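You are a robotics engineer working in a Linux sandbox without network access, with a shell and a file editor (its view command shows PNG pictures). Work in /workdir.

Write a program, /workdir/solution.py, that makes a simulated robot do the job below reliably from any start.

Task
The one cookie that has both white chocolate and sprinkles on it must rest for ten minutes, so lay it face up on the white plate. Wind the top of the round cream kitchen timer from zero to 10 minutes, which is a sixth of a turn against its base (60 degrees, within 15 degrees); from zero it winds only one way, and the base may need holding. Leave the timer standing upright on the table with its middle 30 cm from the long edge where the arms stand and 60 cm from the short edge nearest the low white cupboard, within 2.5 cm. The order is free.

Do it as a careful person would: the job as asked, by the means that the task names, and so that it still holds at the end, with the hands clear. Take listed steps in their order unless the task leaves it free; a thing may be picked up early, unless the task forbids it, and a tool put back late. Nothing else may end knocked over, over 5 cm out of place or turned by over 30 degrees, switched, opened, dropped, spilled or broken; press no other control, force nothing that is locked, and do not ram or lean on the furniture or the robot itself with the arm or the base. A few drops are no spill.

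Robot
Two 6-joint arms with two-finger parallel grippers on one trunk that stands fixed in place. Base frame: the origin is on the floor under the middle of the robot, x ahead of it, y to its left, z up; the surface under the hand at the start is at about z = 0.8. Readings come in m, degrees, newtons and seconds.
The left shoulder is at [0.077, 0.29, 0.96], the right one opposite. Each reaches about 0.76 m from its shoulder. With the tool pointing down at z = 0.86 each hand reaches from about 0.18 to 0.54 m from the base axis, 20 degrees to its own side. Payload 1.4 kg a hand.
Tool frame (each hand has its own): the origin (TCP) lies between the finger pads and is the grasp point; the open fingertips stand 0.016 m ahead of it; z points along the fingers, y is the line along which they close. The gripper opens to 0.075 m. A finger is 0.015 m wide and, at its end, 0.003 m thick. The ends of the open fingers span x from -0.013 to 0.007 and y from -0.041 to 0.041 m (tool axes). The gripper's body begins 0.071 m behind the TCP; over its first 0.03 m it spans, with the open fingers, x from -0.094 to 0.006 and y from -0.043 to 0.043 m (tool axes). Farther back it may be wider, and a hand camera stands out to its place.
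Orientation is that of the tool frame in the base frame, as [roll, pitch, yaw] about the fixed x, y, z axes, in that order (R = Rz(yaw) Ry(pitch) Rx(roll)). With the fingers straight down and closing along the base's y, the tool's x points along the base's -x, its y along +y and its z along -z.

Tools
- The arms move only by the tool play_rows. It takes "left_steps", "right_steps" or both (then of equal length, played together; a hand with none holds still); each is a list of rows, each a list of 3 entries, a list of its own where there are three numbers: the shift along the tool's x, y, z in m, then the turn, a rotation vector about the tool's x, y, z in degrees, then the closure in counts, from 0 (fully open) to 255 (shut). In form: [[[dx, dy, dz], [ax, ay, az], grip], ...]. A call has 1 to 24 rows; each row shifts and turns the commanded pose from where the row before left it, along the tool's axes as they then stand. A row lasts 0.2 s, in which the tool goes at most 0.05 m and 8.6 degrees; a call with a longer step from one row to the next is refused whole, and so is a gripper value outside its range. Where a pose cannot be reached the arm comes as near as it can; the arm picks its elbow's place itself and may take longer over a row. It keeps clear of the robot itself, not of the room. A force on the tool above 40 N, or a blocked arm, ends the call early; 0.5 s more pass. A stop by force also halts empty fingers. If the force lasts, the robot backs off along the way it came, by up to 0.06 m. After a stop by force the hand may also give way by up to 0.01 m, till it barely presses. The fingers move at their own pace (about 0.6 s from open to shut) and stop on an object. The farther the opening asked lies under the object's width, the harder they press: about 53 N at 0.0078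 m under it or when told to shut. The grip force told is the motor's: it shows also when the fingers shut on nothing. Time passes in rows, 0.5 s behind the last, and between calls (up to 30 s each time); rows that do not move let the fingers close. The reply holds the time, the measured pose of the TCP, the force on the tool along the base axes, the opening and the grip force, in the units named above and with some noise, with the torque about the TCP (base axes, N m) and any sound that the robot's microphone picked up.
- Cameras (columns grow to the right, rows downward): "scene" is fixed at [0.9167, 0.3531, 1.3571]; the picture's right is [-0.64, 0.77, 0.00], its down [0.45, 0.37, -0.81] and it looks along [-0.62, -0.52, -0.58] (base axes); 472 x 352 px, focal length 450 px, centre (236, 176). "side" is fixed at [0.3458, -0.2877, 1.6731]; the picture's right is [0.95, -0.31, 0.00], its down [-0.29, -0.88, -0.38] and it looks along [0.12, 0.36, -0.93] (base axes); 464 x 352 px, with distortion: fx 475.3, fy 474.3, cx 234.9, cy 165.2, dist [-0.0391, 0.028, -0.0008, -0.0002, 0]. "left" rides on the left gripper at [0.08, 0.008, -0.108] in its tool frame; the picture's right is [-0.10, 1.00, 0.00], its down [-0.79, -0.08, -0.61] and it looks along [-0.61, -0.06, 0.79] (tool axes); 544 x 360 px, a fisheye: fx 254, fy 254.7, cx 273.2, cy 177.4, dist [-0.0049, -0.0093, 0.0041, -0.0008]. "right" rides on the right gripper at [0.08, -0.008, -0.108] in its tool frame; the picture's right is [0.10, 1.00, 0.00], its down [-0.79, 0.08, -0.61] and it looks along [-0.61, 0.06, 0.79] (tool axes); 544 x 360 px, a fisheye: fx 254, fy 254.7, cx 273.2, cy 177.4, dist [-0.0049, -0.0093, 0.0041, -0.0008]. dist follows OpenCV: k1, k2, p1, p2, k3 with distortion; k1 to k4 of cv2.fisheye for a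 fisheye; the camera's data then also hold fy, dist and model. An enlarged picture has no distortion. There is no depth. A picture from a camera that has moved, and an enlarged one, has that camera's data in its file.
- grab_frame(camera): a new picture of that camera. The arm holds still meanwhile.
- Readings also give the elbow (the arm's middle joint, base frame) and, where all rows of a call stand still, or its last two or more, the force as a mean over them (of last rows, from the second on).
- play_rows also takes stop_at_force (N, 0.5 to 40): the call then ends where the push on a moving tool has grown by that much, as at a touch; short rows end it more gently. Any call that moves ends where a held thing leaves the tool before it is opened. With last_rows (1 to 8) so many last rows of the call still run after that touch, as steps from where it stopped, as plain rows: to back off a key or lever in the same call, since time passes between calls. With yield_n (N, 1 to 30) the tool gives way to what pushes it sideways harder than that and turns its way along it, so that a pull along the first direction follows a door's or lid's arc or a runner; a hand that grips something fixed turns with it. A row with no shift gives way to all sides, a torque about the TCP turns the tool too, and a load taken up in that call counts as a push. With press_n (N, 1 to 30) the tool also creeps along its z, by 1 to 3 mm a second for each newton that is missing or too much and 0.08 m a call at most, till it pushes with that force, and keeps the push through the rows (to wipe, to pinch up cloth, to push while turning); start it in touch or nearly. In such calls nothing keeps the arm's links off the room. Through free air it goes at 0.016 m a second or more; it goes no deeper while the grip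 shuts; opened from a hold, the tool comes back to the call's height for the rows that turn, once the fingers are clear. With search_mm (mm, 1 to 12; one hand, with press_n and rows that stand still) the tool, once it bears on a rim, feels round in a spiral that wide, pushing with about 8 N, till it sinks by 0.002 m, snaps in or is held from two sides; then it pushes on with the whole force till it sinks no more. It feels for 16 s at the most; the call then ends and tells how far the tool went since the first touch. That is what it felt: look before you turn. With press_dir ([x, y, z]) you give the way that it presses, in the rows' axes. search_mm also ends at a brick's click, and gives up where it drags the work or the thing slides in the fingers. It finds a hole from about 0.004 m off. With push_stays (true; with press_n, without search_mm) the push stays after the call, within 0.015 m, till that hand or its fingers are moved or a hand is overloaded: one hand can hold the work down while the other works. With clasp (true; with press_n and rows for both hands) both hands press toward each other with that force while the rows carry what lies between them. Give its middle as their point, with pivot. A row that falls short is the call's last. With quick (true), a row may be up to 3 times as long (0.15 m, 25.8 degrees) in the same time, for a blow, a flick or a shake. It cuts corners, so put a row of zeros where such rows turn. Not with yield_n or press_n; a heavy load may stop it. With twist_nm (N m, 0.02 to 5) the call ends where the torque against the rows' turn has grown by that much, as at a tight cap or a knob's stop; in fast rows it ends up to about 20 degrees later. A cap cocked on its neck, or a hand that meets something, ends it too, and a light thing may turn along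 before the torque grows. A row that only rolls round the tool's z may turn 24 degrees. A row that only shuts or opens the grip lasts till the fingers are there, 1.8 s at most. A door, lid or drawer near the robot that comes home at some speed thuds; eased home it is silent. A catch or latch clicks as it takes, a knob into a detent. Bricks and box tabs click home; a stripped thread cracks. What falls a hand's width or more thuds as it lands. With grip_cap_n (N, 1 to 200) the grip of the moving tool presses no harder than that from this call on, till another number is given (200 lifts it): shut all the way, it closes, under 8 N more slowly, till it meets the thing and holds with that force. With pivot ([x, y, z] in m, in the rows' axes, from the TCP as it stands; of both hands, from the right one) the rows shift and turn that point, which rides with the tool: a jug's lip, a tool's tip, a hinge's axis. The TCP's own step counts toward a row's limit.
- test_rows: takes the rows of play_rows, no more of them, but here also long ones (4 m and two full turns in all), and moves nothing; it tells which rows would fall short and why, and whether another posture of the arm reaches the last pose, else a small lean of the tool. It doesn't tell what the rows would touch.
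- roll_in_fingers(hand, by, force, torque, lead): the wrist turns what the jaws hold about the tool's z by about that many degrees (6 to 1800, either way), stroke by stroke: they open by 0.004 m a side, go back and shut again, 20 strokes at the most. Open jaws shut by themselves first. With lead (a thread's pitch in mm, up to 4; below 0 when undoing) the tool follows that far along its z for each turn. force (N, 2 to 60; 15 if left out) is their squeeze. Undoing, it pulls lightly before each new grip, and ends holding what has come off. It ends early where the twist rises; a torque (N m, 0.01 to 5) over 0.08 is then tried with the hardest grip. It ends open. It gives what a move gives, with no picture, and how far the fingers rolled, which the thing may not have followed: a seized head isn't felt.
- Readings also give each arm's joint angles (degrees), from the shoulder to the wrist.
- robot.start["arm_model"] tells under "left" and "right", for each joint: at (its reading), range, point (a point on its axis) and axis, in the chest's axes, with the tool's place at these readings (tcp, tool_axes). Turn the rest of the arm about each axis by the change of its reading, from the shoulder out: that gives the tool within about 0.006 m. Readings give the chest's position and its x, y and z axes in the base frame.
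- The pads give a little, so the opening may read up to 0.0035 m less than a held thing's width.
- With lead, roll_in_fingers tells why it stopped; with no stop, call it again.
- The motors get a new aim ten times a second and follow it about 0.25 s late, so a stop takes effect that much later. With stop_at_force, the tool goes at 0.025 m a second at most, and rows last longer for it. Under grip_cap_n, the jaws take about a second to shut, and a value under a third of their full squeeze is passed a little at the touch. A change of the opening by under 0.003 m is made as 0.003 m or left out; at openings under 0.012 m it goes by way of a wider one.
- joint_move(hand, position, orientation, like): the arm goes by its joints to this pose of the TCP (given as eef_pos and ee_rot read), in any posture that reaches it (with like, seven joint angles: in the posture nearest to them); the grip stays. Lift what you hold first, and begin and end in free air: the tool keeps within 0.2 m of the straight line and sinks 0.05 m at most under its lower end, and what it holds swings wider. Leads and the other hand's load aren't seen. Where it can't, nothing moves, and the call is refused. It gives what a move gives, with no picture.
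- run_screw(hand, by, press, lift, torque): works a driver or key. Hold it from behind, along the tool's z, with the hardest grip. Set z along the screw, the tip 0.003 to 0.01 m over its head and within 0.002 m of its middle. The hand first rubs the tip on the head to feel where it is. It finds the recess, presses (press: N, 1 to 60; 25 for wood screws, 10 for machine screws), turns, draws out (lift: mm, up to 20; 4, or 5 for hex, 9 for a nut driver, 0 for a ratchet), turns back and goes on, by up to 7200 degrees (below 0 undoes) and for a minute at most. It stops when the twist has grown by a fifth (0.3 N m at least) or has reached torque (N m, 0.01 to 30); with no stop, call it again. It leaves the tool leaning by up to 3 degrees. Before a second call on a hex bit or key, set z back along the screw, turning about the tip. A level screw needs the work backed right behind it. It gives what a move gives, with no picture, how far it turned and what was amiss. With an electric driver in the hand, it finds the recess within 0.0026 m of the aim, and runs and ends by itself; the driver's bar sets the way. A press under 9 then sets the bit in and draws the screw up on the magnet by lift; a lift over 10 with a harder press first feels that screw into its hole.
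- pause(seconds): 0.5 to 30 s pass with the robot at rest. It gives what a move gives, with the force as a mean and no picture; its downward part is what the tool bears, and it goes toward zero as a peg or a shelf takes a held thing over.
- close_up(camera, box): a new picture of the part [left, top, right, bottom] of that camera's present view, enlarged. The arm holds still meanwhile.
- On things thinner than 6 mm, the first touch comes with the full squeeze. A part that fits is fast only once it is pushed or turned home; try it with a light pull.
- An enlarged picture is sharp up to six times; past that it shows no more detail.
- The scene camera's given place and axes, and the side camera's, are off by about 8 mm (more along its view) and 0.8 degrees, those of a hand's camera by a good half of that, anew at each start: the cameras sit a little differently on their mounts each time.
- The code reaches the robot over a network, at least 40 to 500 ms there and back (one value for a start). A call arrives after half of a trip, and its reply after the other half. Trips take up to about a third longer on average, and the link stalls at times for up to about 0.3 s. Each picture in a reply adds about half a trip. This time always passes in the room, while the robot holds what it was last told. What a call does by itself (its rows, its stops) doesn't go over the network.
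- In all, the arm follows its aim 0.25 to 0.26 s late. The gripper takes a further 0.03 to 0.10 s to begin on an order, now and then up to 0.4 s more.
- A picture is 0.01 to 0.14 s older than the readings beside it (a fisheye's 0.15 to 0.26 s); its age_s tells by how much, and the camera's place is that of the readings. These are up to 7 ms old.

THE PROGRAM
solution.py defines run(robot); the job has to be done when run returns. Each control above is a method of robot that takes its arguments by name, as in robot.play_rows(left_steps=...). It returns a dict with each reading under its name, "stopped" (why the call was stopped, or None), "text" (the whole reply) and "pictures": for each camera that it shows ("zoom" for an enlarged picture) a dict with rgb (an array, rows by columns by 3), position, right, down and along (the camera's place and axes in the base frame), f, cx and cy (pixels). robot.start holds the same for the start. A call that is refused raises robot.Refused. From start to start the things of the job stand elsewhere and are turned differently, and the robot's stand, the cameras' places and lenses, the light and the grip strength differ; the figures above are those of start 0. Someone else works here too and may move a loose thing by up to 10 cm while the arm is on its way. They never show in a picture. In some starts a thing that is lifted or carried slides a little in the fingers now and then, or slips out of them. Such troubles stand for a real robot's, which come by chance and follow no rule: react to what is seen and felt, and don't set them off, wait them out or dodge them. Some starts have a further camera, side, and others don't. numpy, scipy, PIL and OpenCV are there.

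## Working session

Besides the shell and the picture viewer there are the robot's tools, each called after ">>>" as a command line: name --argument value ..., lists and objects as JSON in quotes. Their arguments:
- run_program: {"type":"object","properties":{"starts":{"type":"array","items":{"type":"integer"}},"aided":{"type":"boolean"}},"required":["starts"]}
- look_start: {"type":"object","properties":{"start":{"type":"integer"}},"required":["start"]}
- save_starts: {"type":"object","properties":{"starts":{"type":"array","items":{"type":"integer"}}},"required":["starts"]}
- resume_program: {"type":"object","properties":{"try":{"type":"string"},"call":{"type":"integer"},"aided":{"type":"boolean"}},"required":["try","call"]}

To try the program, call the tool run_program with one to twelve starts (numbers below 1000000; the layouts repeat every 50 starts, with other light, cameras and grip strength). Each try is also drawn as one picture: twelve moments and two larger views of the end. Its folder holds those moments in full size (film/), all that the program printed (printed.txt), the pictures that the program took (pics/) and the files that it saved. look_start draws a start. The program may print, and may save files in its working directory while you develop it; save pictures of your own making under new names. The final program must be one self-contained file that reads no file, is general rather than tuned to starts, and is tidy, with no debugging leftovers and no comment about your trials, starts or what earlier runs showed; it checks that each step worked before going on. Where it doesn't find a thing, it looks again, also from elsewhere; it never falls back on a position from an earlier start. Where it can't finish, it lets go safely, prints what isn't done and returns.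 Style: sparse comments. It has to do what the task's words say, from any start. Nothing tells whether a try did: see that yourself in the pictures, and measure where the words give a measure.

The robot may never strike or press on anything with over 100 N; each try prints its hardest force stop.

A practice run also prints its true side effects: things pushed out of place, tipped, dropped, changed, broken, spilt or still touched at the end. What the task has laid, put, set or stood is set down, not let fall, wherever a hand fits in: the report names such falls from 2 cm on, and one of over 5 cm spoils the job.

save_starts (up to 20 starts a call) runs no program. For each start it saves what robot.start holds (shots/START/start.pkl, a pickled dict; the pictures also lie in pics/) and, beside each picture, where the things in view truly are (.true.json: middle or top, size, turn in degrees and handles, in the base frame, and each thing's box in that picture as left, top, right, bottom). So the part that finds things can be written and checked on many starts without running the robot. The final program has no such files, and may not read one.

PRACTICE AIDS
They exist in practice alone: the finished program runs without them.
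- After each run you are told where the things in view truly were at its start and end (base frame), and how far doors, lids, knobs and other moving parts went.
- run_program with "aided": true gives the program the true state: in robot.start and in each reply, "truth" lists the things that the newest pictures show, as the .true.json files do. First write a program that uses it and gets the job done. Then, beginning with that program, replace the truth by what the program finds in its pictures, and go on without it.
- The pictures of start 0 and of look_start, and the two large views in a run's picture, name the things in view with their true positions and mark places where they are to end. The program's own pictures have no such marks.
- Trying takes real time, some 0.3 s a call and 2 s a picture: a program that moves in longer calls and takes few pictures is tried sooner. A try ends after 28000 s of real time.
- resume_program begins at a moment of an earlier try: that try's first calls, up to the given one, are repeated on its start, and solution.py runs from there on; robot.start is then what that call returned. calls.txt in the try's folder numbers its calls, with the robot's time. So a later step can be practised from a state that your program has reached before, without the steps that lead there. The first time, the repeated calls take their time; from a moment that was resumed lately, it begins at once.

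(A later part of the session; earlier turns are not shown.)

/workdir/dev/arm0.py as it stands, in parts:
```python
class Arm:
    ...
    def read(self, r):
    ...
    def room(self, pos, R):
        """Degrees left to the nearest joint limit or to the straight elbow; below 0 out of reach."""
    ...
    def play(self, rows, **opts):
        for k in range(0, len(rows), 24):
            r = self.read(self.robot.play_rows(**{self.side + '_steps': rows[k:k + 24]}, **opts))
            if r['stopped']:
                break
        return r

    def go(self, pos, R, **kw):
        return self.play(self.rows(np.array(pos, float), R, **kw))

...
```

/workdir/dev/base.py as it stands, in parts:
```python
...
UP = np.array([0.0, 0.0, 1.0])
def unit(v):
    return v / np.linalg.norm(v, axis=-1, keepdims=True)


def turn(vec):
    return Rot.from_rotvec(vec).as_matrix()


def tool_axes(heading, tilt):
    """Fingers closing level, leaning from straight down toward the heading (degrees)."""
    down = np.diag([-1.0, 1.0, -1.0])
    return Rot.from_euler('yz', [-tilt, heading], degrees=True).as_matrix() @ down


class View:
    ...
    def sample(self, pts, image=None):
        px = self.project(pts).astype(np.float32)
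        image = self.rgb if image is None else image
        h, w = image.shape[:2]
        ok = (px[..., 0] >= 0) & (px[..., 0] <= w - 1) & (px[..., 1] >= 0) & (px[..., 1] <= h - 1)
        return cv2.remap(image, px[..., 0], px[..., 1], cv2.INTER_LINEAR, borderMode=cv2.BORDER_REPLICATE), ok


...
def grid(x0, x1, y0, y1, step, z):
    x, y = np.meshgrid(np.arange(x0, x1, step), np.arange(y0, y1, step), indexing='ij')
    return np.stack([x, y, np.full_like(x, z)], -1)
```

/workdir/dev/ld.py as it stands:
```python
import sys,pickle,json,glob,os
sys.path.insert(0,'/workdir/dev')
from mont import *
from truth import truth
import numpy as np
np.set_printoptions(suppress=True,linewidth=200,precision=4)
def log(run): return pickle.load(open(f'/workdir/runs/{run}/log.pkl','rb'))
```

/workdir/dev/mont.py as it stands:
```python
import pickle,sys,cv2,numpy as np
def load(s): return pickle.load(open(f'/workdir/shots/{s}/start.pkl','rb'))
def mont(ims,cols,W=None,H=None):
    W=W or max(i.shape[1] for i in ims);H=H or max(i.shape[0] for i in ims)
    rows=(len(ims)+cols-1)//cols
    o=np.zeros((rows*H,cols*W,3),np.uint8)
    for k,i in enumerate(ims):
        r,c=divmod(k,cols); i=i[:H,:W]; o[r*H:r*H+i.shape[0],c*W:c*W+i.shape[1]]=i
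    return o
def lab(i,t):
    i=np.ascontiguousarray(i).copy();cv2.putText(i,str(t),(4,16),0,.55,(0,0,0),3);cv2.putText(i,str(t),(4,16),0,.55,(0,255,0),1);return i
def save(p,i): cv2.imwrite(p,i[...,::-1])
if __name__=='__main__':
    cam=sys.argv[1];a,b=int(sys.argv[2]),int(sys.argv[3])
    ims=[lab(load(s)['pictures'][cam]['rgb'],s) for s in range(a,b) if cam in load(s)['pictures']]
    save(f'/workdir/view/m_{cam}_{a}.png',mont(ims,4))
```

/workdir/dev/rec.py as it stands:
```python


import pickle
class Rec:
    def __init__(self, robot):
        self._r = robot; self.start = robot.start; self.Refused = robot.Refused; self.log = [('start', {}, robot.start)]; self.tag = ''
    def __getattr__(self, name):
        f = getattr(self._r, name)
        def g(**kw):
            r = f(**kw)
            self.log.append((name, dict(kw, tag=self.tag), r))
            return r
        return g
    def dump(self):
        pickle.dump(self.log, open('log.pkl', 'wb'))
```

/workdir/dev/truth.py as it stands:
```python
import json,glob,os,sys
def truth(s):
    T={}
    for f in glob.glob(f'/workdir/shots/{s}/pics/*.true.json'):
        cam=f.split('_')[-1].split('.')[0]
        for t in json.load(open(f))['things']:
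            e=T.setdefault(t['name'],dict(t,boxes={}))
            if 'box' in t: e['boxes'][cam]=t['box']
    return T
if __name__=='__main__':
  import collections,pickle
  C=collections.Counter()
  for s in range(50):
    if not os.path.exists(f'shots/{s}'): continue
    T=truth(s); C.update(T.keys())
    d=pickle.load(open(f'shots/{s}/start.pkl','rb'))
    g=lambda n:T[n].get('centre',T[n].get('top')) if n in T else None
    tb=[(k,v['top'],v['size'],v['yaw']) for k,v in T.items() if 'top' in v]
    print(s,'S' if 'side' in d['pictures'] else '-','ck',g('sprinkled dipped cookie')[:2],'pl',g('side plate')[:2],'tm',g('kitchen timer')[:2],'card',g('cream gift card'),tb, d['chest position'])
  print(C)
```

```bash
cd /workdir; cat > dev/reg.py <<'E'


TABLE_Z = 0.8
CELL = 0.0015
SHEET = grid(0.12, 0.90, -0.56, 0.56, CELL, TABLE_Z)


def blur(a, s):
    return cv2.GaussianBlur(a, (0, 0), s)


def clear_of_robot(view):
    """False where the picture shows the dark hands or the lens's black border."""
    red = blur(view.rgb[..., 0].astype(np.float32), 1.0)
    dark = red < 0.5 * np.percentile(red, 75)
    return cv2.dilate(dark.astype(np.uint8), np.ones((7, 7), np.uint8)) == 0


def grain(view):
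    """The table top's fine pattern as seen from straight above, and where it is seen well."""
    shade = np.log(view.rgb[..., 1:].astype(np.float32).mean(-1) + 8)
    both = np.dstack([shade, clear_of_robot(view).astype(np.float32)])
    top, ok = view.sample(SHEET, both)
    ray = SHEET - view.pos
    coarse = (ray ** 2).sum(-1) / (abs(ray[..., 2]) * view.f[0])
    m = (ok & (top[..., 1] > 0.99) & (coarse < 0.006)).astype(np.float32)
    g = top[..., 0] * m
    fine = blur(g, 0.9) / (blur(m, 0.9) + 1e-4) - blur(g, 4) / (blur(m, 4) + 1e-4)
    fine /= np.sqrt(blur(fine * fine * m, 5) / (blur(m, 5) + 1e-4)) + 0.003
    return fine * m, m


def match_patches(a, b, reach, stride=20):
    """Places on the table that look alike in two grain pictures: (point in a, point in b, weights)."""
    (ga, ma), (gb, mb) = a, b
    hx, hy = 14, 24
    both = cv2.blur(ma, (2 * hy + 1, 2 * hx + 1)) > 0.85
    both &= cv2.blur(mb, (2 * hy + 1, 2 * hx + 1)) > 0.7
    out = []
    for i in range(hx + reach, ga.shape[0] - hx - reach, stride):
        for j in range(hy + reach, ga.shape[1] - hy - reach, stride):
            if not both[i, j]:
                continue
            s = cv2.matchTemplate(gb[i - hx - reach:i + hx + reach + 1, j - hy - reach:j + hy + reach + 1],
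                                  ga[i - hx:i + hx + 1, j - hy:j + hy + 1], cv2.TM_CCOEFF_NORMED)
            u, v = np.unravel_index(s.argmax(), s.shape)
            if s[u, v] < 0.45 or min(u, v) == 0 or max(u, v) == 2 * reach:
                continue
            w = s[u - 1:u + 2, v - 1:v + 2].astype(float)
            cross = (w[2, 2] + w[0, 0] - w[0, 2] - w[2, 0]) / 4
            H = -np.array([[w[0, 1] + w[2, 1] - 2 * w[1, 1], cross], [cross, w[1, 0] + w[1, 2] - 2 * w[1, 1]]])
            if np.linalg.det(H) <= 1e-6:
                continue
            d = np.clip(np.linalg.solve(H, [(w[2, 1] - w[0, 1]) / 2, (w[1, 2] - w[1, 0]) / 2]), -1, 1) + [u - reach, v - reach]
            W = np.linalg.cholesky(H / (1.05 - w[1, 1])).T / CELL * 3
            out.append((SHEET[i, j], SHEET[i, j] + np.r_[d * CELL, 0], W))
    return [np.array(x) for x in zip(*out)] if out else [np.zeros((0, 3)), np.zeros((0, 3)), np.zeros((0, 2, 2))]
E
cat > dev/t_reg.py <<'E'
import sys; sys.path.insert(0,'/workdir/dev')
from ld import *
exec(open('/workdir/dev/base.py').read()+open('/workdir/dev/reg.py').read())
import copy,time
def moved(v,x):
    w=copy.copy(v); Q=turn(x[:3]); w.R=Q@v.R; w.pos=Q@(v.pos-v.tcp)+v.tcp+x[3:]; return w
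def land(v,b):
    d=b@v.R.T; return v.pos+d*((TABLE_Z-v.pos[2])/d[:,2])[:,None]
def fit(v,cur,ref,reach,x0,scales,g=None):
    pa,pb,W=match_patches(grain(cur),ref,reach)
    if len(pa)<6: return x0,0,0
    b=unit((pa-cur.pos)@cur.R)
    r=lambda x:np.einsum('nij,nj->ni',W,(land(moved(v,x),b)-pb)[:,:2])
    x=x0
    for sc in scales:
        x=least_squares(lambda x:np.r_[r(x).ravel(),x[:3]/.07*1,x[3:]/.006],x,loss='cauchy',f_scale=sc,x_scale=.01).x
    return x,(np.linalg.norm(r(x),axis=1)<2).sum(),len(pa)
def views(run):
    L=log(run); last=L[0][2]; V=[]
    for n,kw,r in L:
        if 'left_eef_pos' in r: last=r
        if n=='grab_frame':
            s=kw['camera']; v=View(r['pictures'][s],s); v.tcp=v.pos.copy()
            if s in('left','right'):
                v.tcp=np.array(last[s+'_eef_pos']); v.Rt=Rot.from_euler('xyz',last[s+'_ee_rot'],degrees=True).as_matrix(); v.q=np.array(last[s+'_joint angles'])
            V.append(v)
    return V
if __name__=='__main__':
  for run in sys.argv[1:]:
    V=views(run); ref=grain(V[0]); prev={}
    for v in V[1:]:
        t=time.time()
        if v.name in prev: x=np.r_[v.Rt@prev[v.name],0,0,0]
        else:
            c=[]
            for yaw in np.radians(np.arange(-6,7,3)):
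                x0=np.array([0,0,yaw,0,0,0]); c.append(fit(v,moved(v,x0),ref,26,x0,(30,10,3,1)))
            print([k[1:] for k in c]); x=max(c,key=lambda k:k[1])[0]
        for reach in (14,6): x,n,m=fit(v,moved(v,x),ref,reach,x,(10,3,1))
        if v.name=='scene': print('scene',np.degrees(x[:3]),x[3:],n,m); continue
        prev.setdefault(v.name,x[:3]@v.Rt)
        print(v.name[0],np.round(v.q).astype(int)[[0,1,3,4,5,6]],'base',np.degrees(x[:3]).round(1),'tool',np.degrees(x[:3]@v.Rt).round(1),'tcp',(x[3:]*1000).round(0),(x[3:]@v.Rt*1000).round(0),n,m)
E
time python3 dev/t_reg.py 004_start0 004_start7
```

```text
[(np.int64(39), 65), (np.int64(214), 249), (np.int64(217), 259), (np.int64(92), 122), (np.int64(1), 17)]
scene [ 0.4723 -0.151  -0.5137] [-0.0003  0.0035  0.0013] 230 249
[(np.int64(6), 20), (np.int64(28), 56), (np.int64(78), 105), (np.int64(105), 137), (np.int64(112), 152)]
r [ 10   4 101  76  90  10] base [1.7 0.9 3.4] tool [-1.7  0.9 -3.4] tcp [ 0. 14.  3.] [-0. 14. -3.] 160 168
r [35 17 85 78 90 35] base [0.7 1.5 3.4] tool [-0.7  1.5 -3.4] tcp [ 1. 11.  4.] [-1. 11. -4.] 166 183
r [28 38 68 74 90 27] base [1.  1.  3.4] tool [-1.   1.  -3.4] tcp [ 2. 13.  5.] [-2. 13. -5.] 154 166
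r [30 39 66 75 90  0] base [0.9 1.6 3.3] tool [-1.6  0.9 -3.3] tcp [-1. 11.  4.] [-5. 10. -4.] 163 175
r [27 37 69 74 90 28] base [0.8 1.5 3.6] tool [-0.8  1.5 -3.6] tcp [-0. 12.  4.] [ 0. 12. -4.] 157 169
r [ 33  38  68  74  90 -27] base [0.9 1.9 3.2] tool [-2.1  0.1 -3.2] tcp [-3. 10.  3.] [-7.  8. -3.] 107 132
r [30 19 96 45 90  1] base [-0.4  1.1  3.9] tool [-1.5  1.2 -3.6] tcp [-4. 11.  2.] [-2. 12. -2.] 173 186
r [ 31   4 121  15  91   0] base [-1.8  0.3  3.5] tool [-1.2  1.2 -3.6] tcp [-5. 10.  0.] [-1. 11.  0.] 135 144
r [ 24   7 116  23  68 -29] base [-0.4 -0.6  3.4] tool [-1.6  0.  -3.1] tcp [-6.  9.  2.] [-5.  9.  1.] 106 118
r [ 37   8 116  23 113  30] base [-2.3  1.5  3.7] tool [-0.6  1.5 -4.3] tcp [-4. 11.  0.] [ 3. 11. -2.] 113 116
r [20 31 85 24 90  0] base [-1.6  0.7  3.6] tool [-1.3  1.2 -3.5] tcp [-5. 11. -0.] [ 1. 12. -1.] 113 122
r [15 57 41 40 90  0] base [-1.8  1.3  3.2] tool [-1.1  1.7 -3.3] tcp [-7.  8. -4.] [ 6. 10. -0.] 80 82
r [38 42 60 58 89 -2] base [-0.8  1.   3.8] tool [-1.4  1.2 -3.5] tcp [-4. 10.  2.] [-3. 10. -1.] 165 195
r [16 30 85 65 90  1] base [1.4 1.4 3.5] tool [-1.7  0.9 -3.5] tcp [-1. 14.  4.] [-3. 14. -4.] 125 132
r [ 10   3 101  76  90  10] base [1.6 0.9 3.3] tool [-1.6  0.9 -3.3] tcp [ 0. 14.  4.] [-0. 14. -4.] 157 168
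[(np.int64(31), 68), (np.int64(139), 164), (np.int64(161), 201), (np.int64(158), 197), (np.int64(106), 155)]
l [ 10   4 100  76  90  10] base [ 2.3 -1.2  1.4] tool [-2.3 -1.2 -1.4] tcp [-5. 12.  3.] [ 5. 12. -3.] 186 220
l [35 17 86 78 90 35] base [ 2.  -2.1  1.4] tool [-2.  -2.1 -1.4] tcp [-5.  9.  1.] [ 5.  9. -1.] 213 234
l [27 38 68 74 90 27] base [ 2.2 -1.7  1.2] tool [-2.2 -1.7 -1.2] tcp [-6.  8.  1.] [ 6.  8. -1.] 183 192
l [30 39 66 75 90  0] base [ 2.1 -1.9  1.5] tool [-2.8 -0.5 -1.5] tcp [-4. 11.  2.] [ 9.  7. -2.] 158 184
l [28 38 68 74 90 28] base [ 2.2 -1.8  1.1] tool [-2.3 -1.8 -1.1] tcp [-5.  8.  1.] [ 5.  8. -1.] 183 191
l [ 33  37  68  75  90 -27] base [ 1.9 -2.1  1.4] tool [-2.8  0.6 -1.4] tcp [-3. 12.  2.] [12.  4. -2.] 117 131
l [30 19 96 45 90  0] base [ 1.4 -1.4  1.7] tool [-2.4 -0.6 -1. ] tcp [-8. 10.  1.] [11.  5. -5.] 145 157
l [ 31   4 121  15  90   1] base [ 0.5 -1.   2.4] tool [-2.3 -0.6 -1.2] tcp [-8. 12. -0.] [10.  7. -8.] 108 116
l [ 24   7 116  22  68 -29] base [ 1.2 -0.5  2.1] tool [-2.2  0.8 -1. ] tcp [-6. 14. -2.] [12.  1. -8.] 97 103
l [ 37   8 116  23 113  30] base [ 0.3 -1.7  2.1] tool [-1.6 -1.7 -1.4] tcp [-8. 10.  1.] [ 6. 10. -6.] 115 120
l [20 31 85 24 90  0] base [ 0.6 -0.6  2. ] tool [-1.9 -0.4 -1.1] tcp [-10.   8.   1.] [ 9.  4. -8.] 71 74
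l [15 57 42 40 90  0] base [ 0.4 -0.3  1.8] tool [-1.6 -0.2 -1. ] tcp [-9.  6. -2.] [ 9.  4. -5.] 76 88
l [38 42 58 59 89 -2] base [ 1.4 -1.6  2.1] tool [-2.7 -0.3 -1.2] tcp [-6. 11. -0.] [11.  4. -4.] 120 132
l [16 30 85 65 90  1] base [ 2.3 -1.3  1.1] tool [-2.5 -0.6 -1.1] tcp [-6. 10.  2.] [ 8.  8. -2.] 154 164
l [ 10   3 101  75  90  10] base [ 2.4 -1.3  1.4] tool [-2.4 -1.3 -1.4] tcp [-5. 12.  3.] [ 5. 12. -3.] 185 219
[(np.int64(76), 131), (np.int64(279), 347), (np.int64(297), 371), (np.int64(146), 219), (np.int64(11), 50)]
scene [ 0.138  -0.6966 -0.2734] [-0.0067  0.0084 -0.0134] 313 348
[(np.int64(51), 96), (np.int64(155), 194), (np.int64(170), 206), (np.int64(171), 198), (np.int64(111), 145)]
r [ 10   4 101  76  90  10] base [-1.  -0.9  0.6] tool [ 1.  -0.9 -0.6] tcp [ 6.  6. -8.] [-6.  6.  8.] 171 188
r [35 17 85 78 90 35] base [-1.  -1.3  0.7] tool [ 1.  -1.3 -0.7] tcp [ 6.  4. -8.] [-6.  4.  8.] 188 198
r [28 38 68 74 90 27] base [-1.2 -0.9  0.8] tool [ 1.2 -0.9 -0.8] tcp [ 5.  4. -6.] [-5.  4.  6.] 160 166
r [30 39 66 75 90  0] base [-1.2 -1.1  0.6] tool [ 1.6 -0.3 -0.6] tcp [ 7.  6. -6.] [-9.  1.  6.] 160 181
r [28 37 69 74 90 28] base [-1.2 -0.9  0.8] tool [ 1.2 -0.9 -0.8] tcp [ 5.  4. -7.] [-5.  4.  7.] 161 165
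r [ 33  37  69  74  90 -27] base [-1.2 -1.2  0.6] tool [ 1.7  0.5 -0.6] tcp [ 8.  9. -6.] [-11.  -2.   6.] 112 129
r [30 19 96 45 90  1] base [-1.4 -1.1  0.6] tool [ 1.4 -0.2 -1.1] tcp [ 6.  7. -4.] [-7.  3.  7.] 157 172
r [ 30   4 121  15  90   0] base [-1.4 -1.1 -0.1] tool [ 1.4 -0.2 -1.1] tcp [ 6.  6. -1.] [-5.  2.  6.] 132 138
r [ 24   8 116  22  68 -29] base [-1.6 -1.4 -0.1] tool [ 1.6  0.7 -1.2] tcp [ 6.  9. -2.] [-7. -0.  8.] 98 108
r [ 37   8 116  23 113  30] base [-1.3 -0.8 -0. ] tool [ 1.  -0.8 -0.8] tcp [ 5.  2. -1.] [-3.  2.  4.] 112 128
r [20 31 86 24 90  0] base [-1.5 -0.6 -0. ] tool [ 1.2 -0.1 -1. ] tcp [ 3.  7. -1.] [-3.  5.  4.] 83 90
r [15 58 40 40 90  0] base [-1.5 -0.3 -0.1] tool [ 1.2  0.1 -0.9] tcp [ 2.  7. -2.] [-2.  6.  4.] 54 61
r [38 42 59 58 89 -2] base [-1.5 -1.2  0.1] tool [ 1.7  0.1 -0.8] tcp [ 8.  5. -5.] [-7. -1.  8.] 149 168
r [16 30 86 65 90  1] base [-1.3 -0.8  0.8] tool [ 1.4 -0.4 -0.8] tcp [ 6.  7. -5.] [-7.  5.  5.] 120 135
r [ 10   3 101  76  90  10] base [-1.1 -0.9  0.9] tool [ 1.1 -0.9 -0.9] tcp [ 6.  7. -7.] [-6.  7.  7.] 168 186
[(np.int64(109), 153), (np.int64(110), 151), (np.int64(84), 121), (np.int64(13), 40), (np.int64(6), 11)]
l [ 10   4 101  76  90  10] base [ 3.9  0.2 -3.5] tool [-3.9  0.2  3.5] tcp [ 6.  2. -5.] [-6.  2.  5.] 177 188
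l [35 17 86 78 90 35] base [ 4.4 -1.6 -3.3] tool [-4.4 -1.6  3.3] tcp [ 8.  6. -8.] [-8.  6.  8.] 200 211
l [27 38 68 74 90 28] base [ 4.5 -0.9 -3.5] tool [-4.5 -0.9  3.5] tcp [ 5.  4. -6.] [-5.  4.  6.] 174 188
l [30 39 66 75 90  0] base [ 4.2 -1.  -3.3] tool [-4.2  1.2  3.2] tcp [ 6.  5. -5.] [-3.  7.  5.] 175 193
l [28 37 69 74 90 28] base [ 4.4 -0.9 -3.5] tool [-4.4 -0.9  3.5] tcp [ 6.  4. -7.] [-6.  4.  7.] 173 188
l [ 33  38  68  74  90 -27] base [ 4.2 -1.  -3.3] tool [-3.   3.1  3.3] tcp [ 6.  5. -4.] [1. 7. 4.] 135 137
l [30 19 96 45 90  0] base [ 4.8 -1.1 -2.1] tool [-3.7  1.4  3.6] tcp [ 5.  4. -7.] [0. 6. 7.] 156 164
l [ 31   4 121  15  90   0] base [ 4.9 -1.3 -0.5] tool [-3.4  1.3  3.5] tcp [ 6.  6. -9.] [4. 8. 9.] 125 127
l [ 24   8 116  23  68 -29] base [ 4.4 -1.4 -0.8] tool [-2.1  3.1  2.8] tcp [  4.   3. -10.] [7. 5. 7.] 106 111
l [ 37   8 115  23 113  30] base [ 5.5 -1.1 -0.8] tool [-3.7 -1.1  4.1] tcp [ 8.  6. -6.] [-2.  6.  9.] 112 119
l [20 31 85 24 90  0] base [ 5.  -0.  -0.7] tool [-3.2  1.7  3.5] tcp [ 2. -0. -8.] [3. 0. 7.] 86 93
l [15 57 40 40 90  0] base [ 4.6  0.2 -0.6] tool [-2.8  1.3  3.4] tcp [ -0.  -1. -10.] [ 6. -1.  7.] 50 57
l [38 43 59 58 89 -2] base [ 4.9 -1.7 -2.2] tool [-3.8  1.8  3.7] tcp [ 3.  5. -9.] [4. 6. 8.] 157 164
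l [16 29 86 65 90  1] base [ 4.  -0.1 -3.2] tool [-3.9  1.   3.2] tcp [ 5.  3. -3.] [-4.  4.  3.] 152 156
l [ 10   4 101  76  90  10] base [ 4.   0.3 -3.5] tool [-4.   0.2  3.5] tcp [ 6.  3. -5.] [-6.  3.  5.] 175 187
real	0m46.705s
user	0m45.620s
sys	0m1.536s
```

```bash
cd /workdir; cat > dev/e2.py <<'E'


def run(robot):
    robot = Rec(robot)
    def st(tag, r):
        T = {t['name']: t for t in r['truth']}
        k, d = T['kitchen timer'], T['dial']
        print(tag, r['time_s'], r['stopped'], 'tm', k['centre'], k['yaw'], k['tilt'], 'dial', d['now'], 'tcp', a.pos, 'yaw', r['left_ee_rot'], 'F', a.force, r['left_wrist_torque'][2], a.opening, r['left_finger_force'], r.get('sound'))
    try:
        a = Arm(robot, 'left'); b = Arm(robot, 'right')
        T = {t['name']: t for t in robot.start['truth']}
        c = np.array(T['kitchen timer']['centre']); c[2] = 0.8 + 0.040 + 0.016
        b.go([0.25, -0.42, 0.98], tool_axes(0, 0))
        h = 10
        R = tool_axes(h, 0)
        a.go(c + UP * .06, R); a.go(c + UP * .06, R)
        robot.grab_frame(camera='left')
        a.go(c + UP * .02, R, step=.015); a.go(c, R, step=.01); st('down', a.go(c, R))
        robot.grab_frame(camera='left')
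        a.grip = 255
        st('grip', a.play([[[0, 0, 0], [0, 0, 0], 255]] * 2, grip_cap_n=25))
        robot.grab_frame(camera='left')
        st('lift', a.play([[[0, 0, -.005], [0, 0, 0], 255]] * 3))
        st('turn free', a.play([[[0, 0, 0], [0, 0, 4], 255]] * 3))
        st('turn back', a.play([[[0, 0, 0], [0, 0, -4], 255]] * 3))
        st('lower', a.play([[[0, 0, .005], [0, 0, 0], 255]] * 3))
        st('turn', a.play([[[0, 0, 0], [0, 0, 4], 255]] * 4))
        for f in (5, 10, 20):
            st('press%d' % f, a.play([[[0, 0, 0], [0, 0, 0], 255]] * 6, press_n=f))
            st(' turn', a.play([[[0, 0, 0], [0, 0, 4], 255]] * 5, press_n=f))
        robot.grab_frame(camera='left')
        a.grip = 0
        st('open', a.play([[[0, 0, 0], [0, 0, 0], 0]] * 2))
        st('up', a.go(a.pos + UP * .08, a.R))
        for k in range(2): st('wait', robot.pause(seconds=30))
        print(robot.log[-1][2]['text'][-300:])
    finally:
        robot.dump()
E
cat dev/base.py dev/arm0.py dev/rec.py dev/e2.py > solution.py
```

```text
(no output)
```

>>> run_program --starts '[20]' --aided true

```text
start 20: the program ran to its end; ended at 91 s after 26 calls; force stops 0; side effects: none; picture: runs/005_start20/film.png
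truly, at the start (base frame, m): sprinkled dipped cookie middle [0.312, -0.03, 0.804], turned 177.0 degrees; side plate middle [0.595, -0.139, 0.81], turned -7.0 degrees; dial middle [0.451, 0.07, 0.848], turned to 0.0 degrees (shut 0.0, open 355.0); kitchen timer middle [0.451, 0.07, 0.817], turned 76.0 degrees; pine work table top [0.72, 0.35, 0.8], turned -90.0 degrees; bent silver twist tie middle [0.377, -0.287, 0.801]; gold twist tie middle [0.53, -0.236, 0.801]; pink twist tie middle [0.53, -0.257, 0.801]; cream gift card middle [0.53, -0.325, 0.8], turned -4.0 degrees; small steel spoon middle [0.606, 0.224, 0.805], turned -102.0 degrees; small glass bowl of sprinkles middle [0.563, 0.377, 0.815], turned -90.0 degrees; near right dipped cookie middle [0.615, 0.31, 0.804], turned -90.0 degrees; pen middle [0.55, -0.4, 0.805], turned -2.0 degrees; sheet of baking paper middle [0.62, 0.344, 0.8], its own corners [[0.477, 0.423, 0.8], [0.478, 0.264, 0.8], [0.763, 0.265, 0.8], [0.762, 0.424, 0.8]], 100% lying open; far right dipped cookie middle [0.68, 0.301, 0.804], turned -90.0 degrees
truly, at the end (base frame, m): sprinkled dipped cookie middle [0.312, -0.03, 0.804], turned 177.0 degrees; side plate middle [0.595, -0.139, 0.81], turned -7.0 degrees; dial middle [0.463, 0.088, 0.848], turned to 0.1 degrees (shut 0.0, open 355.0); kitchen timer middle [0.463, 0.088, 0.817], turned 20.0 degrees; pine work table top [0.72, 0.35, 0.8], turned -90.0 degrees; small steel spoon middle [0.606, 0.224, 0.805], turned -102.0 degrees; bent silver twist tie middle [0.377, -0.287, 0.801]; near right dipped cookie middle [0.615, 0.31, 0.804], turned -90.0 degrees; standing clear gift bag middle [0.755, 0.02, 0.85]; sheet of baking paper middle [0.62, 0.344, 0.8], its own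 corners [[0.477, 0.423, 0.8], [0.478, 0.264, 0.8], [0.763, 0.265, 0.8], [0.762, 0.424, 0.8]], 100% lying open; far right dipped cookie middle [0.68, 0.301, 0.804], turned -90.0 degrees; small glass bowl of sprinkles middle [0.563, 0.377, 0.815], turned -90.0 degrees; gold twist tie middle [0.53, -0.236, 0.801]; pink twist tie middle [0.53, -0.257, 0.801]; pen middle [0.55, -0.4, 0.805], turned -2.0 degrees; cream gift card middle [0.53, -0.325, 0.8], turned -4.0 degrees
truly, parts that move: dial turns from 0 (shut) to 355 (open) degrees: 0 at the start, 0 to 1.9 on the way, 0.1 at the end
0.823] 94.0 1 dial 0.0 tcp [0.4634 0.0682 0.8479] yaw [179.9, 3.0, -170.0] F [-6.2  3.6 -2.8] 0.0 0.0611 20.9 None
turn free 13.0 None tm [0.461, 0.082, 0.826] 83.0 1 dial 0.0 tcp [0.4676 0.0714 0.8507] yaw [179.1, 3.3, 179.3] F [-5.2  3.  -1.7] 0.05 0.0611 20.9 None
turn back 14.2 None tm [0.455, 0.076, 0.818] 93.0 1 dial 0.0 tcp [0.4643 0.0693 0.8435] yaw [179.1, 2.5, -170.2] F [11.7 -5.8 -1.6] -0.07 0.0611 21.5 None
lower 15.4 None tm [0.455, 0.076, 0.818] 93.0 1 dial 0.0 tcp [0.4642 0.0692 0.842 ] yaw [179.6, 2.7, -170.1] F [ 9.1 -5.9  4.4] -0.02 0.0611 21.2 None
turn 16.8 None tm [0.457, 0.078, 0.817] 79.0 0 dial 0.0 tcp [0.4656 0.0678 0.8422] yaw [179.8, 3.0, 175.1] F [ 4.  -1.5  1.6] 0.11 0.0611 21.7 None
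press5 18.6 None tm [0.457, 0.078, 0.817] 79.0 0 dial 0.0 tcp [0.466  0.0681 0.8413] yaw [179.8, 3.1, 175.2] F [ 1.1 -1.3  4.5] 0.04 0.0611 21.3 None
 turn 20.3 None tm [0.455, 0.084, 0.817] 59.0 0 dial 0.0 tcp [0.4623 0.0708 0.8409] yaw [178.7, 2.1, 155.1] F [-10.3   5.3   5.1] 0.1 0.0611 21.5 None
press10 22.1 None tm [0.455, 0.084, 0.817] 59.0 0 dial 0.0 tcp [0.4626 0.0709 0.8404] yaw [178.7, 2.1, 155.1] F [0.  0.2 9.2] 0.07 0.0611 21.1 None
 turn 23.7 None tm [0.457, 0.09, 0.817] 40.0 0 dial 0.1 tcp [0.4623 0.0731 0.8406] yaw [177.7, 1.1, 135.8] F [ 3.8 -3.  10.3] 0.2 0.0611 21.2 None
press20 25.5 None tm [0.457, 0.09, 0.817] 40.0 0 dial 0.1 tcp [0.4624 0.0728 0.8394] yaw [177.6, 1.3, 135.7] F [ 1.1 -1.9 16. ] 0.16 0.0611 21.7 None
 turn 27.2 None tm [0.463, 0.088, 0.817] 20.0 0 dial 0.1 tcp [0.4657 0.0707 0.8397] yaw [176.5, 1.3, 116.4] F [ 1.7 -2.3 19.2] 0.22 0.0611 21.8 None
open 28.6 None tm [0.463, 0.088, 0.817] 20.0 0 dial 0.1 tcp [0.4715 0.0684 0.8178] yaw [176.4, 1.5, 115.2] F [ 2.8 -2.6 10.9] 0.13 0.075 0.1 None
up 29.8 None tm [0.463, 0.088, 0.817] 20.0 0 dial 0.1 tcp [0.4696 0.0696 0.868 ] yaw [176.8, 1.0, 114.8] F [-4.1  1.6 -0.8] 0.05 0.075 0.1 None
wait 60.4 None tm [0.463, 0.088, 0.817] 20.0 0 dial 0.1 tcp [0.4696 0.0696 0.868 ] yaw [176.7, 1.1, 114.7] F [-4.1  1.6 -0.8] 0.03 0.075 0.1 None
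wait 91.0 None tm [0.463, 0.088, 0.817] 20.0 0 dial 0.1 tcp [0.4696 0.0696 0.868 ] yaw [176.7, 1.1, 114.7] F [-4.1  1.6 -0.8] 0.05 0.075 0.1 None
74, -0.28]
right_wrist_torque: [-0.04, 0.03, -0.04]
right_opening: 0.075
right_finger_force: 0.0
right_joint angles: [-27.1, -2.3, 0.0, 106.7, 75.4, 90.2, -26.8]
right_elbow: [0.0682, -0.304, 1.224]
chest position: [-0.0, -0.0003, 0.96]
chest axes: [[1.0, 0.0, 0.0], [0.0, 1.0, 0.0], [0.0, 0.0, 1.0]]
```

```bash
cd /workdir; head -3 runs/005_start20/printed.txt; python3 - <<'E'
import sys; sys.path.insert(0,'dev')
from ld import *
L=log('005_start20')
ims=[r['pictures']['left']['rgb'] for n,kw,r in L if n=='grab_frame']
save('view/z.png',mont(ims,2))
for n,kw,r in L[:10]:
    if n=='play_rows': print(r['time_s'],r['left_eef_pos'],r['left_ee_rot'],r['left_joint angles'],r['stopped'],[r[x] for x in r if 'reach' in x])
E
```

```text
down 8.3 None tm [0.456, 0.063, 0.827] 80.0 25 dial -0.0 tcp [0.4545 0.0572 0.8711] yaw [-176.3, 1.3, -170.8] F [-9.2  3.8  2.4] -0.16 0.075 0.1 None
grip 10.4 None tm [0.455, 0.072, 0.817] 94.0 0 dial 0.0 tcp [0.4648 0.0661 0.8415] yaw [-179.4, 3.1, -170.0] F [ 5.4 -3.1  3.9] -0.04 0.0611 21.0 None
lift 11.8 None tm [0.455, 0.074, 0.823] 94.0 1 dial 0.0 tcp [0.4634 0.0682 0.8479] yaw [179.9, 3.0, -170.0] F [-6.2  3.6 -2.8] 0.0 0.0611 20.9 None
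2.4 [0.3078, 0.1294, 0.9917] [-179.4, 0.1, 180.0] [30.1, 14.2, 0.0, 85.9, 79.5, 89.5, 30.1] None []
4.0 [0.4631, 0.0606, 0.9183] [-177.3, 3.4, -170.3] [27.4, 55.5, 0.0, 36.6, 83.5, 89.9, 37.0] None []
4.9 [0.4604, 0.0628, 0.9131] [-177.9, 2.5, -170.3] [27.3, 55.9, 0.0, 37.1, 83.8, 89.8, 37.0] None ['row 1 (row 1: joint 4 at its end (1 is at the shoulder); short by 0.01 m and 4.0 degrees)']
6.3 [0.4346, 0.0782, 0.8788] [177.9, -3.7, -169.9] [27.0, 54.6, 0.0, 48.6, 81.1, 89.5, 37.0] None []
7.5 [0.4371, 0.074, 0.8759] [179.7, -2.5, -170.0] [27.0, 52.8, 0.0, 52.2, 77.2, 88.8, 37.0] None []
8.3 [0.4545, 0.0572, 0.8711] [-176.3, 1.3, -170.8] [27.6, 53.3, 0.0, 51.8, 71.7, 87.8, 36.8] None []
10.4 [0.4648, 0.0661, 0.8415] [-179.4, 3.1, -170.0] [27.2, 56.0, 0.0, 53.1, 68.1, 91.4, 37.2] None []
```

View /workdir/view/z.png

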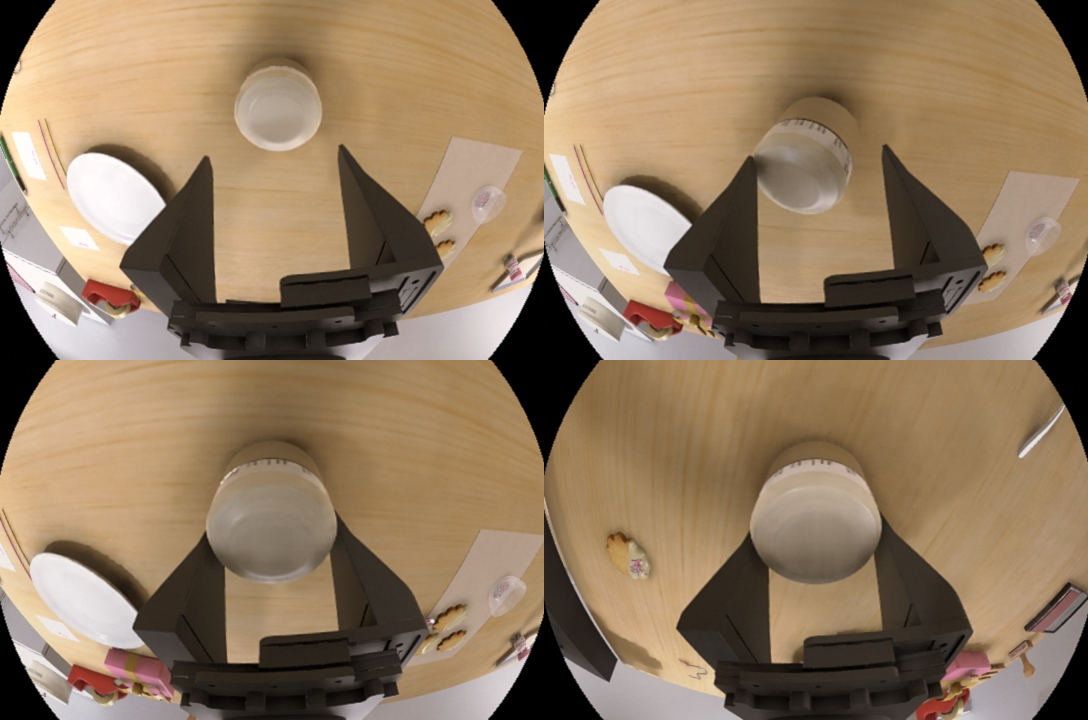

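```bash
cd /workdir; cat > dev/t_cmd.py <<'E'
import sys; sys.path.insert(0,'/workdir/dev')
from ld import *
exec(open('/workdir/dev/base.py').read()+open('/workdir/dev/arm0.py').read())
class R_: pass
L=log(sys.argv[1]); rb=R_(); rb.start=L[0][2]; s=sys.argv[2]
a=Arm(rb,s); p,R=a.pos.copy(),a.R.copy(); a.room(p,R); q0=a.dbg
for n,kw,r in L[:int(sys.argv[3])]:
    if n=='play_rows' and s+'_steps' in kw:
        for d,w,g in kw[s+'_steps']:
            p=p+R@np.array(d); R=R@turn(np.radians(w))
        a.read(r); a.room(p,R); qc=a.dbg; a.room(a.pos,a.R); qm=a.dbg
        print(len(kw[s+'_steps']),a.pos.round(3),'meas-cmd',((a.pos-p)*1000).round(1),'dqc',(qc-q0).round(1),'lag',(qm-qc).round(1),a.force); q0=qc
E
python3 dev/t_cmd.py 004_start1 left 140
```

```text
9 [0.247 0.402 0.979] meas-cmd [-3.1  2.3 -1. ] dqc [-20.5  25.5  -4.6   0.1  54.5] lag [-0.4  0.7 -0.2  0.5  0.5] [-4.9 -2.1 -2.7]
5 [0.303 0.249 0.983] meas-cmd [-0.4  1.4  0.2] dqc [  7.9  -8.5   0.3  -0.5 -33.2] lag [-0.3  0.2 -0.1  0.1  0.5] [-4.1  0.4 -3.8]
1 [0.303 0.25  0.982] meas-cmd [2.8 1.  2. ] dqc [-0.3  1.  -0.2  0.3 -0.4] lag [ 0.1 -0.6 -0.  -0.2  0.6] [-1.3 -0.2  0.6]
1 [0.299 0.249 0.979] meas-cmd [2.2 0.4 0.7] dqc [-0.3  0.8 -0.1  0.3 -0.1] lag [ 0.3 -0.5  0.1 -0.2  0.4] [3.  0.3 1.5]
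5 [0.298 0.1   0.981] meas-cmd [-0.9  0.1  2.4] dqc [ 13.  -15.6   2.2  -0.1 -25. ] lag [-0.2 -0.2  0.4 -0.6  0.4] [-4.8  4.  -2.5]
1 [0.3  0.1  0.98] meas-cmd [-0.9 -0.4  2.4] dqc [ 0.3 -0.2 -0.2  0.5  0.1] lag [-0.4 -0.1  0.1 -0.4  0.2] [-2.9  3.  -0.9]
1 [0.301 0.1   0.98 ] meas-cmd [-0.2 -0.2  2. ] dqc [ 0.2 -0.2  0.2 -0.2  0.1] lag [-0.4  0.1 -0.1 -0.2  0.1] [-2.9  1.2 -2.4]
4 [0.397 0.101 0.921] meas-cmd [-3.   0.3  3.4] dqc [ 21.  -17.4  -3.5  -0.2   7.8] lag [-1.3  1.3 -0.5  0.1 -0.3] [-8.6  3.8 -2.4]
1 [0.402 0.101 0.919] meas-cmd [-1.   0.9  2. ] dqc [ 1.  -1.4  0.4 -0.4  0.4] lag [-0.9  0.9 -0.5  0.2 -0.1] [ 0.5 -2.2 -0.4]
1 [0.402 0.1   0.919] meas-cmd [0.5 1.3 0.7] dqc [-0.5  0.5 -0.  -0.1 -0.2] lag [-0.4  0.4 -0.3  0.4 -0. ] [-1.6  0.5 -0.6]
5 [0.4   0.102 0.922] meas-cmd [0.6 3.1 2.4] dqc [ 1.  -1.9  0.8 -0.1 27. ] lag [-0.6  0.4 -0.   0.4 -0.1] [-3.4  2.7 -0.5]
1 [0.399 0.1   0.92 ] meas-cmd [0.1 3.2 2.4] dqc [ 0.2  0.  -0.2 -0.   0.1] lag [-0.5  0.3  0.2  0.4 -0.3] [-4.7  3.2 -1.2]
1 [0.401 0.098 0.92 ] meas-cmd [1.3 1.4 2.2] dqc [-0.1  0.1 -0.2  0.   0.2] lag [-0.4  0.1 -0.2  0.3 -0.4] [-2.9  2.6 -0.6]
5 [0.399 0.098 0.912] meas-cmd [ 0.2 -0.2 -5.4] dqc [ -1.5   2.5  -0.6   0.1 -27. ] lag [ 0.9 -0.2 -0.1  0.   0.6] [ 3.4 -2.9 -1. ]
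1 [0.401 0.1   0.922] meas-cmd [ 0.9 -0.1 -3.2] dqc [-1.4  0.4 -0.1  0.2 -1. ] lag [ 0.8 -0.5  0.1 -0.2  0.7] [ 6.5 -3.5  1.7]
1 [0.399 0.1   0.92 ] meas-cmd [ 0.  -0.2 -3.3] dqc [ 0.1  0.3 -0.2  0.2 -0.1] lag [ 0.4  0.1 -0.3 -0.2  0.4] [ 4.1 -2.6  0.7]
9 [0.401 0.1   0.921] meas-cmd [ 0.7  0.1 -2.4] dqc [ 0.5 -0.8  0.5  0.1 54.4] lag [ 0.6 -0.4  0.1 -0.4 -0.4] [ 3.4 -1.7 -0.2]
1 [0.399 0.1   0.918] meas-cmd [-0.4 -0.3 -4.7] dqc [-0.2  0.6 -0.4  0.1  0.9] lag [ 0.6  0.1 -0.3 -0.3 -0.5] [ 7.  -4.7  1.2]
1 [0.398 0.101 0.918] meas-cmd [-2.4  0.6 -6.8] dqc [-0.  -0.5  0.4 -0.1  0.1] lag [ 0.5  0.9 -0.5 -0.2 -0.4] [-0.1  0.3 -1.7]
6 [0.402 0.097 0.924] meas-cmd [ 0.2 -2.2 -2.8] dqc [-18.5  27.2 -29.1  -0.1 -27.1] lag [ 0.9 -0.7  0.4 -0.1  0.5] [ 4.4 -2.9  1.5]
1 [0.398 0.1   0.92 ] meas-cmd [-1.5 -2.1 -2.9] dqc [-0.3  1.3 -0.7  0.1 -0.9] lag [ 0.6 -0.2  0.2 -0.2  0.3] [ 5.2 -3.6  0.7]
1 [0.399 0.101 0.919] meas-cmd [-2.5 -1.4 -3.6] dqc [ 0.3 -0.5  0.2  0.1  0.1] lag [ 0.4  0.2 -0.  -0.2  0.2] [-0.9  0.2 -0.7]
3 [0.402 0.1   0.922] meas-cmd [-0.  -1.5 -1.2] dqc [-14.8  24.6 -29.9   0.3   0.2] lag [ 0.5 -0.5  0.4  0.2 -0. ] [ 3.9 -2.3  1.7]
1 [0.4   0.101 0.919] meas-cmd [ 0.1 -0.6 -2.3] dqc [-0.2  0.6 -0.3 -0.5  0.2] lag [ 0.5 -0.2  0.1  0.4 -0.2] [-1.2  0.5 -0.5]
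1 [0.4   0.101 0.919] meas-cmd [-0.   0.1 -3.2] dqc [-0.  -0.3  0.3 -0.2  0.1] lag [ 0.4  0.2 -0.3  0.2  0. ] [ 1.9 -1.9  0.3]
5 [0.399 0.101 0.923] meas-cmd [-1.1  0.7  0.2] dqc [  3.4  -5.1   7.6 -22.3  29.2] lag [-0.4  0.5 -0.3  0.1 -0.3] [-5.9  0.9 -2. ]
1 [0.399 0.1   0.921] meas-cmd [-2.1  0.3  1.1] dqc [ 0.8 -0.3  0.   0.2  0.3] lag [-0.7  0.7 -0.4 -0.1 -0.5] [-2.  -0.1  0.1]
1 [0.399 0.1   0.919] meas-cmd [-2.9  0.2  0.3] dqc [ 0.3 -0.2  0.1  0.1  0.2] lag [-0.6  0.7 -0.3 -0.  -0.3] [-4.3  2.5 -0.6]
9 [0.402 0.101 0.92 ] meas-cmd [-0.5  1.2  0. ] dqc [  0.   -0.1  -0.   44.6 -58.8] lag [-0.5  0.7 -0.7 -0.5  0.5] [-4.8  4.7 -1.1]
1 [0.4   0.099 0.92 ] meas-cmd [-0.2  0.3 -0.1] dqc [-0.  -0.2  0.8  0.5 -1. ] lag [-0.3  0.4 -0.5 -0.6  0.7] [-3.7  4.2 -0.5]
1 [0.4  0.1  0.92] meas-cmd [ 0.2 -0.2  0.2] dqc [-0.3  0.4 -0.2  0.2 -0.2] lag [-0.1  0.1 -0.2 -0.4  0.3] [ 3.2 -0.1  0.5]
5 [0.55  0.121 0.924] meas-cmd [0.7 0.3 3.7] dqc [ 22.8 -29.8   0.5 -22.9  30.3] lag [-0.6  0.5 -0.7  0.2 -0.4] [-8.   2.2 -1. ]
1 [0.55  0.121 0.92 ] meas-cmd [0.9 1.1 3.6] dqc [ 0.8 -0.7  0.7 -0.5  0.5] lag [-0.8  0.8 -1.   0.3 -0.1] [-6.   1.5 -1.4]
1 [0.549 0.12  0.919] meas-cmd [-0.  1.  3.] dqc [ 0.1 -0.3  0.2 -0.1 -0.3] lag [-0.7  0.7 -0.6  0.   0.2] [-5.5  1.9 -1.3]
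4 [0.659 0.136 0.916] meas-cmd [-0.8 -2.5  0.1] dqc [ 26.8 -45.4  16.2   0.2  -0. ] lag [-0.5  1.1 -0.8 -0.2  0.2] [-14.6   4.5  -3.4]
1 [0.662 0.141 0.923] meas-cmd [ 0.7 -1.9  2.7] dqc [-0.6  0.4 -0.2  0.2 -0.1] lag [ 0.3 -1.   0.5 -0.2  0.1] [ 5.6 -2.   1.6]
1 [0.657 0.142 0.904] meas-cmd [ -2.5  -0.4 -13.3] dqc [-0.7  2.  -1.2  0.   0.1] lag [ 0.9  0.7 -0.2 -0.3  0. ] [11.6 -2.4  1.1]
8 [0.452 0.    0.918] meas-cmd [ -0.6   0.5 -10.7] dqc [-15.   17.1  18.4  -0.3   2.4] lag [ 1.1  0.3 -0.3  0.2 -0.1] [ 0.6 -0.4 -2.2]
1 [ 0.452 -0.002  0.925] meas-cmd [ 1.1 -1.4 -5.5] dqc [-0.4  0.3  0.2 -1.   0.1] lag [ 0.9 -0.3 -0.2  0.2  0. ] [ 4.2 -3.7  2.4]
1 [0.448 0.    0.921] meas-cmd [-1.4 -1.2 -4.4] dqc [ 0.2  0.7 -0.1 -0.  -0.1] lag [ 0.6 -0.   0.   0.   0. ] [ 6.4 -4.9  0.6]
6 [0.402 0.197 0.9  ] meas-cmd [ 1.4 -3.6 -3. ] dqc [-12.6  25.4   7.    0.8  -3.5] lag [ 0.9 -0.6 -0.1 -0.5  0.1] [ 8.  -2.4  0.2]
1 [0.4   0.201 0.9  ] meas-cmd [ 1.6 -2.7 -3.2] dqc [-0.4  0.5  0.2  0.7 -0.1] lag [ 0.8 -0.5 -0.2 -0.4 -0. ] [ 6.  -1.9 -1. ]
1 [0.4   0.201 0.899] meas-cmd [ 1.3 -2.1 -3.9] dqc [ 0.  -0.1  0.1 -0.1  0.1] lag [ 0.9 -0.4 -0.2 -0.2 -0.1] [ 2.5 -0.5 -0.5]
4 [0.299 0.251 0.982] meas-cmd [ 1.2 -0.9 -1.3] dqc [-26.1  15.3  10.8  -0.2  -8.6] lag [ 0.3 -0.1 -0.2  0.1  0.1] [ 3.5 -0.9  2.8]
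1 [0.299 0.251 0.981] meas-cmd [ 0.1 -0.  -0.3] dqc [ 0.4  0.1 -0.2 -0.2 -0.3] lag [-0.1  0.2 -0.2  0.4  0.3] [ 3.2 -0.2  2.7]
1 [0.299 0.251 0.98 ] meas-cmd [-1.1  0.6 -0. ] dqc [ 0.5 -0.2  0.  -0.2 -0.3] lag [-0.5  0.5 -0.3  0.5  0.1] [-1.3  0.  -0.9]
6 [0.248 0.419 0.978] meas-cmd [-2.6  0.2 -1.1] dqc [-5.2  5.6 -0.1  0.2 37.1] lag [-0.5  0.8 -0.3  0.7 -0.4] [-1.8 -1.9 -1.6]
```

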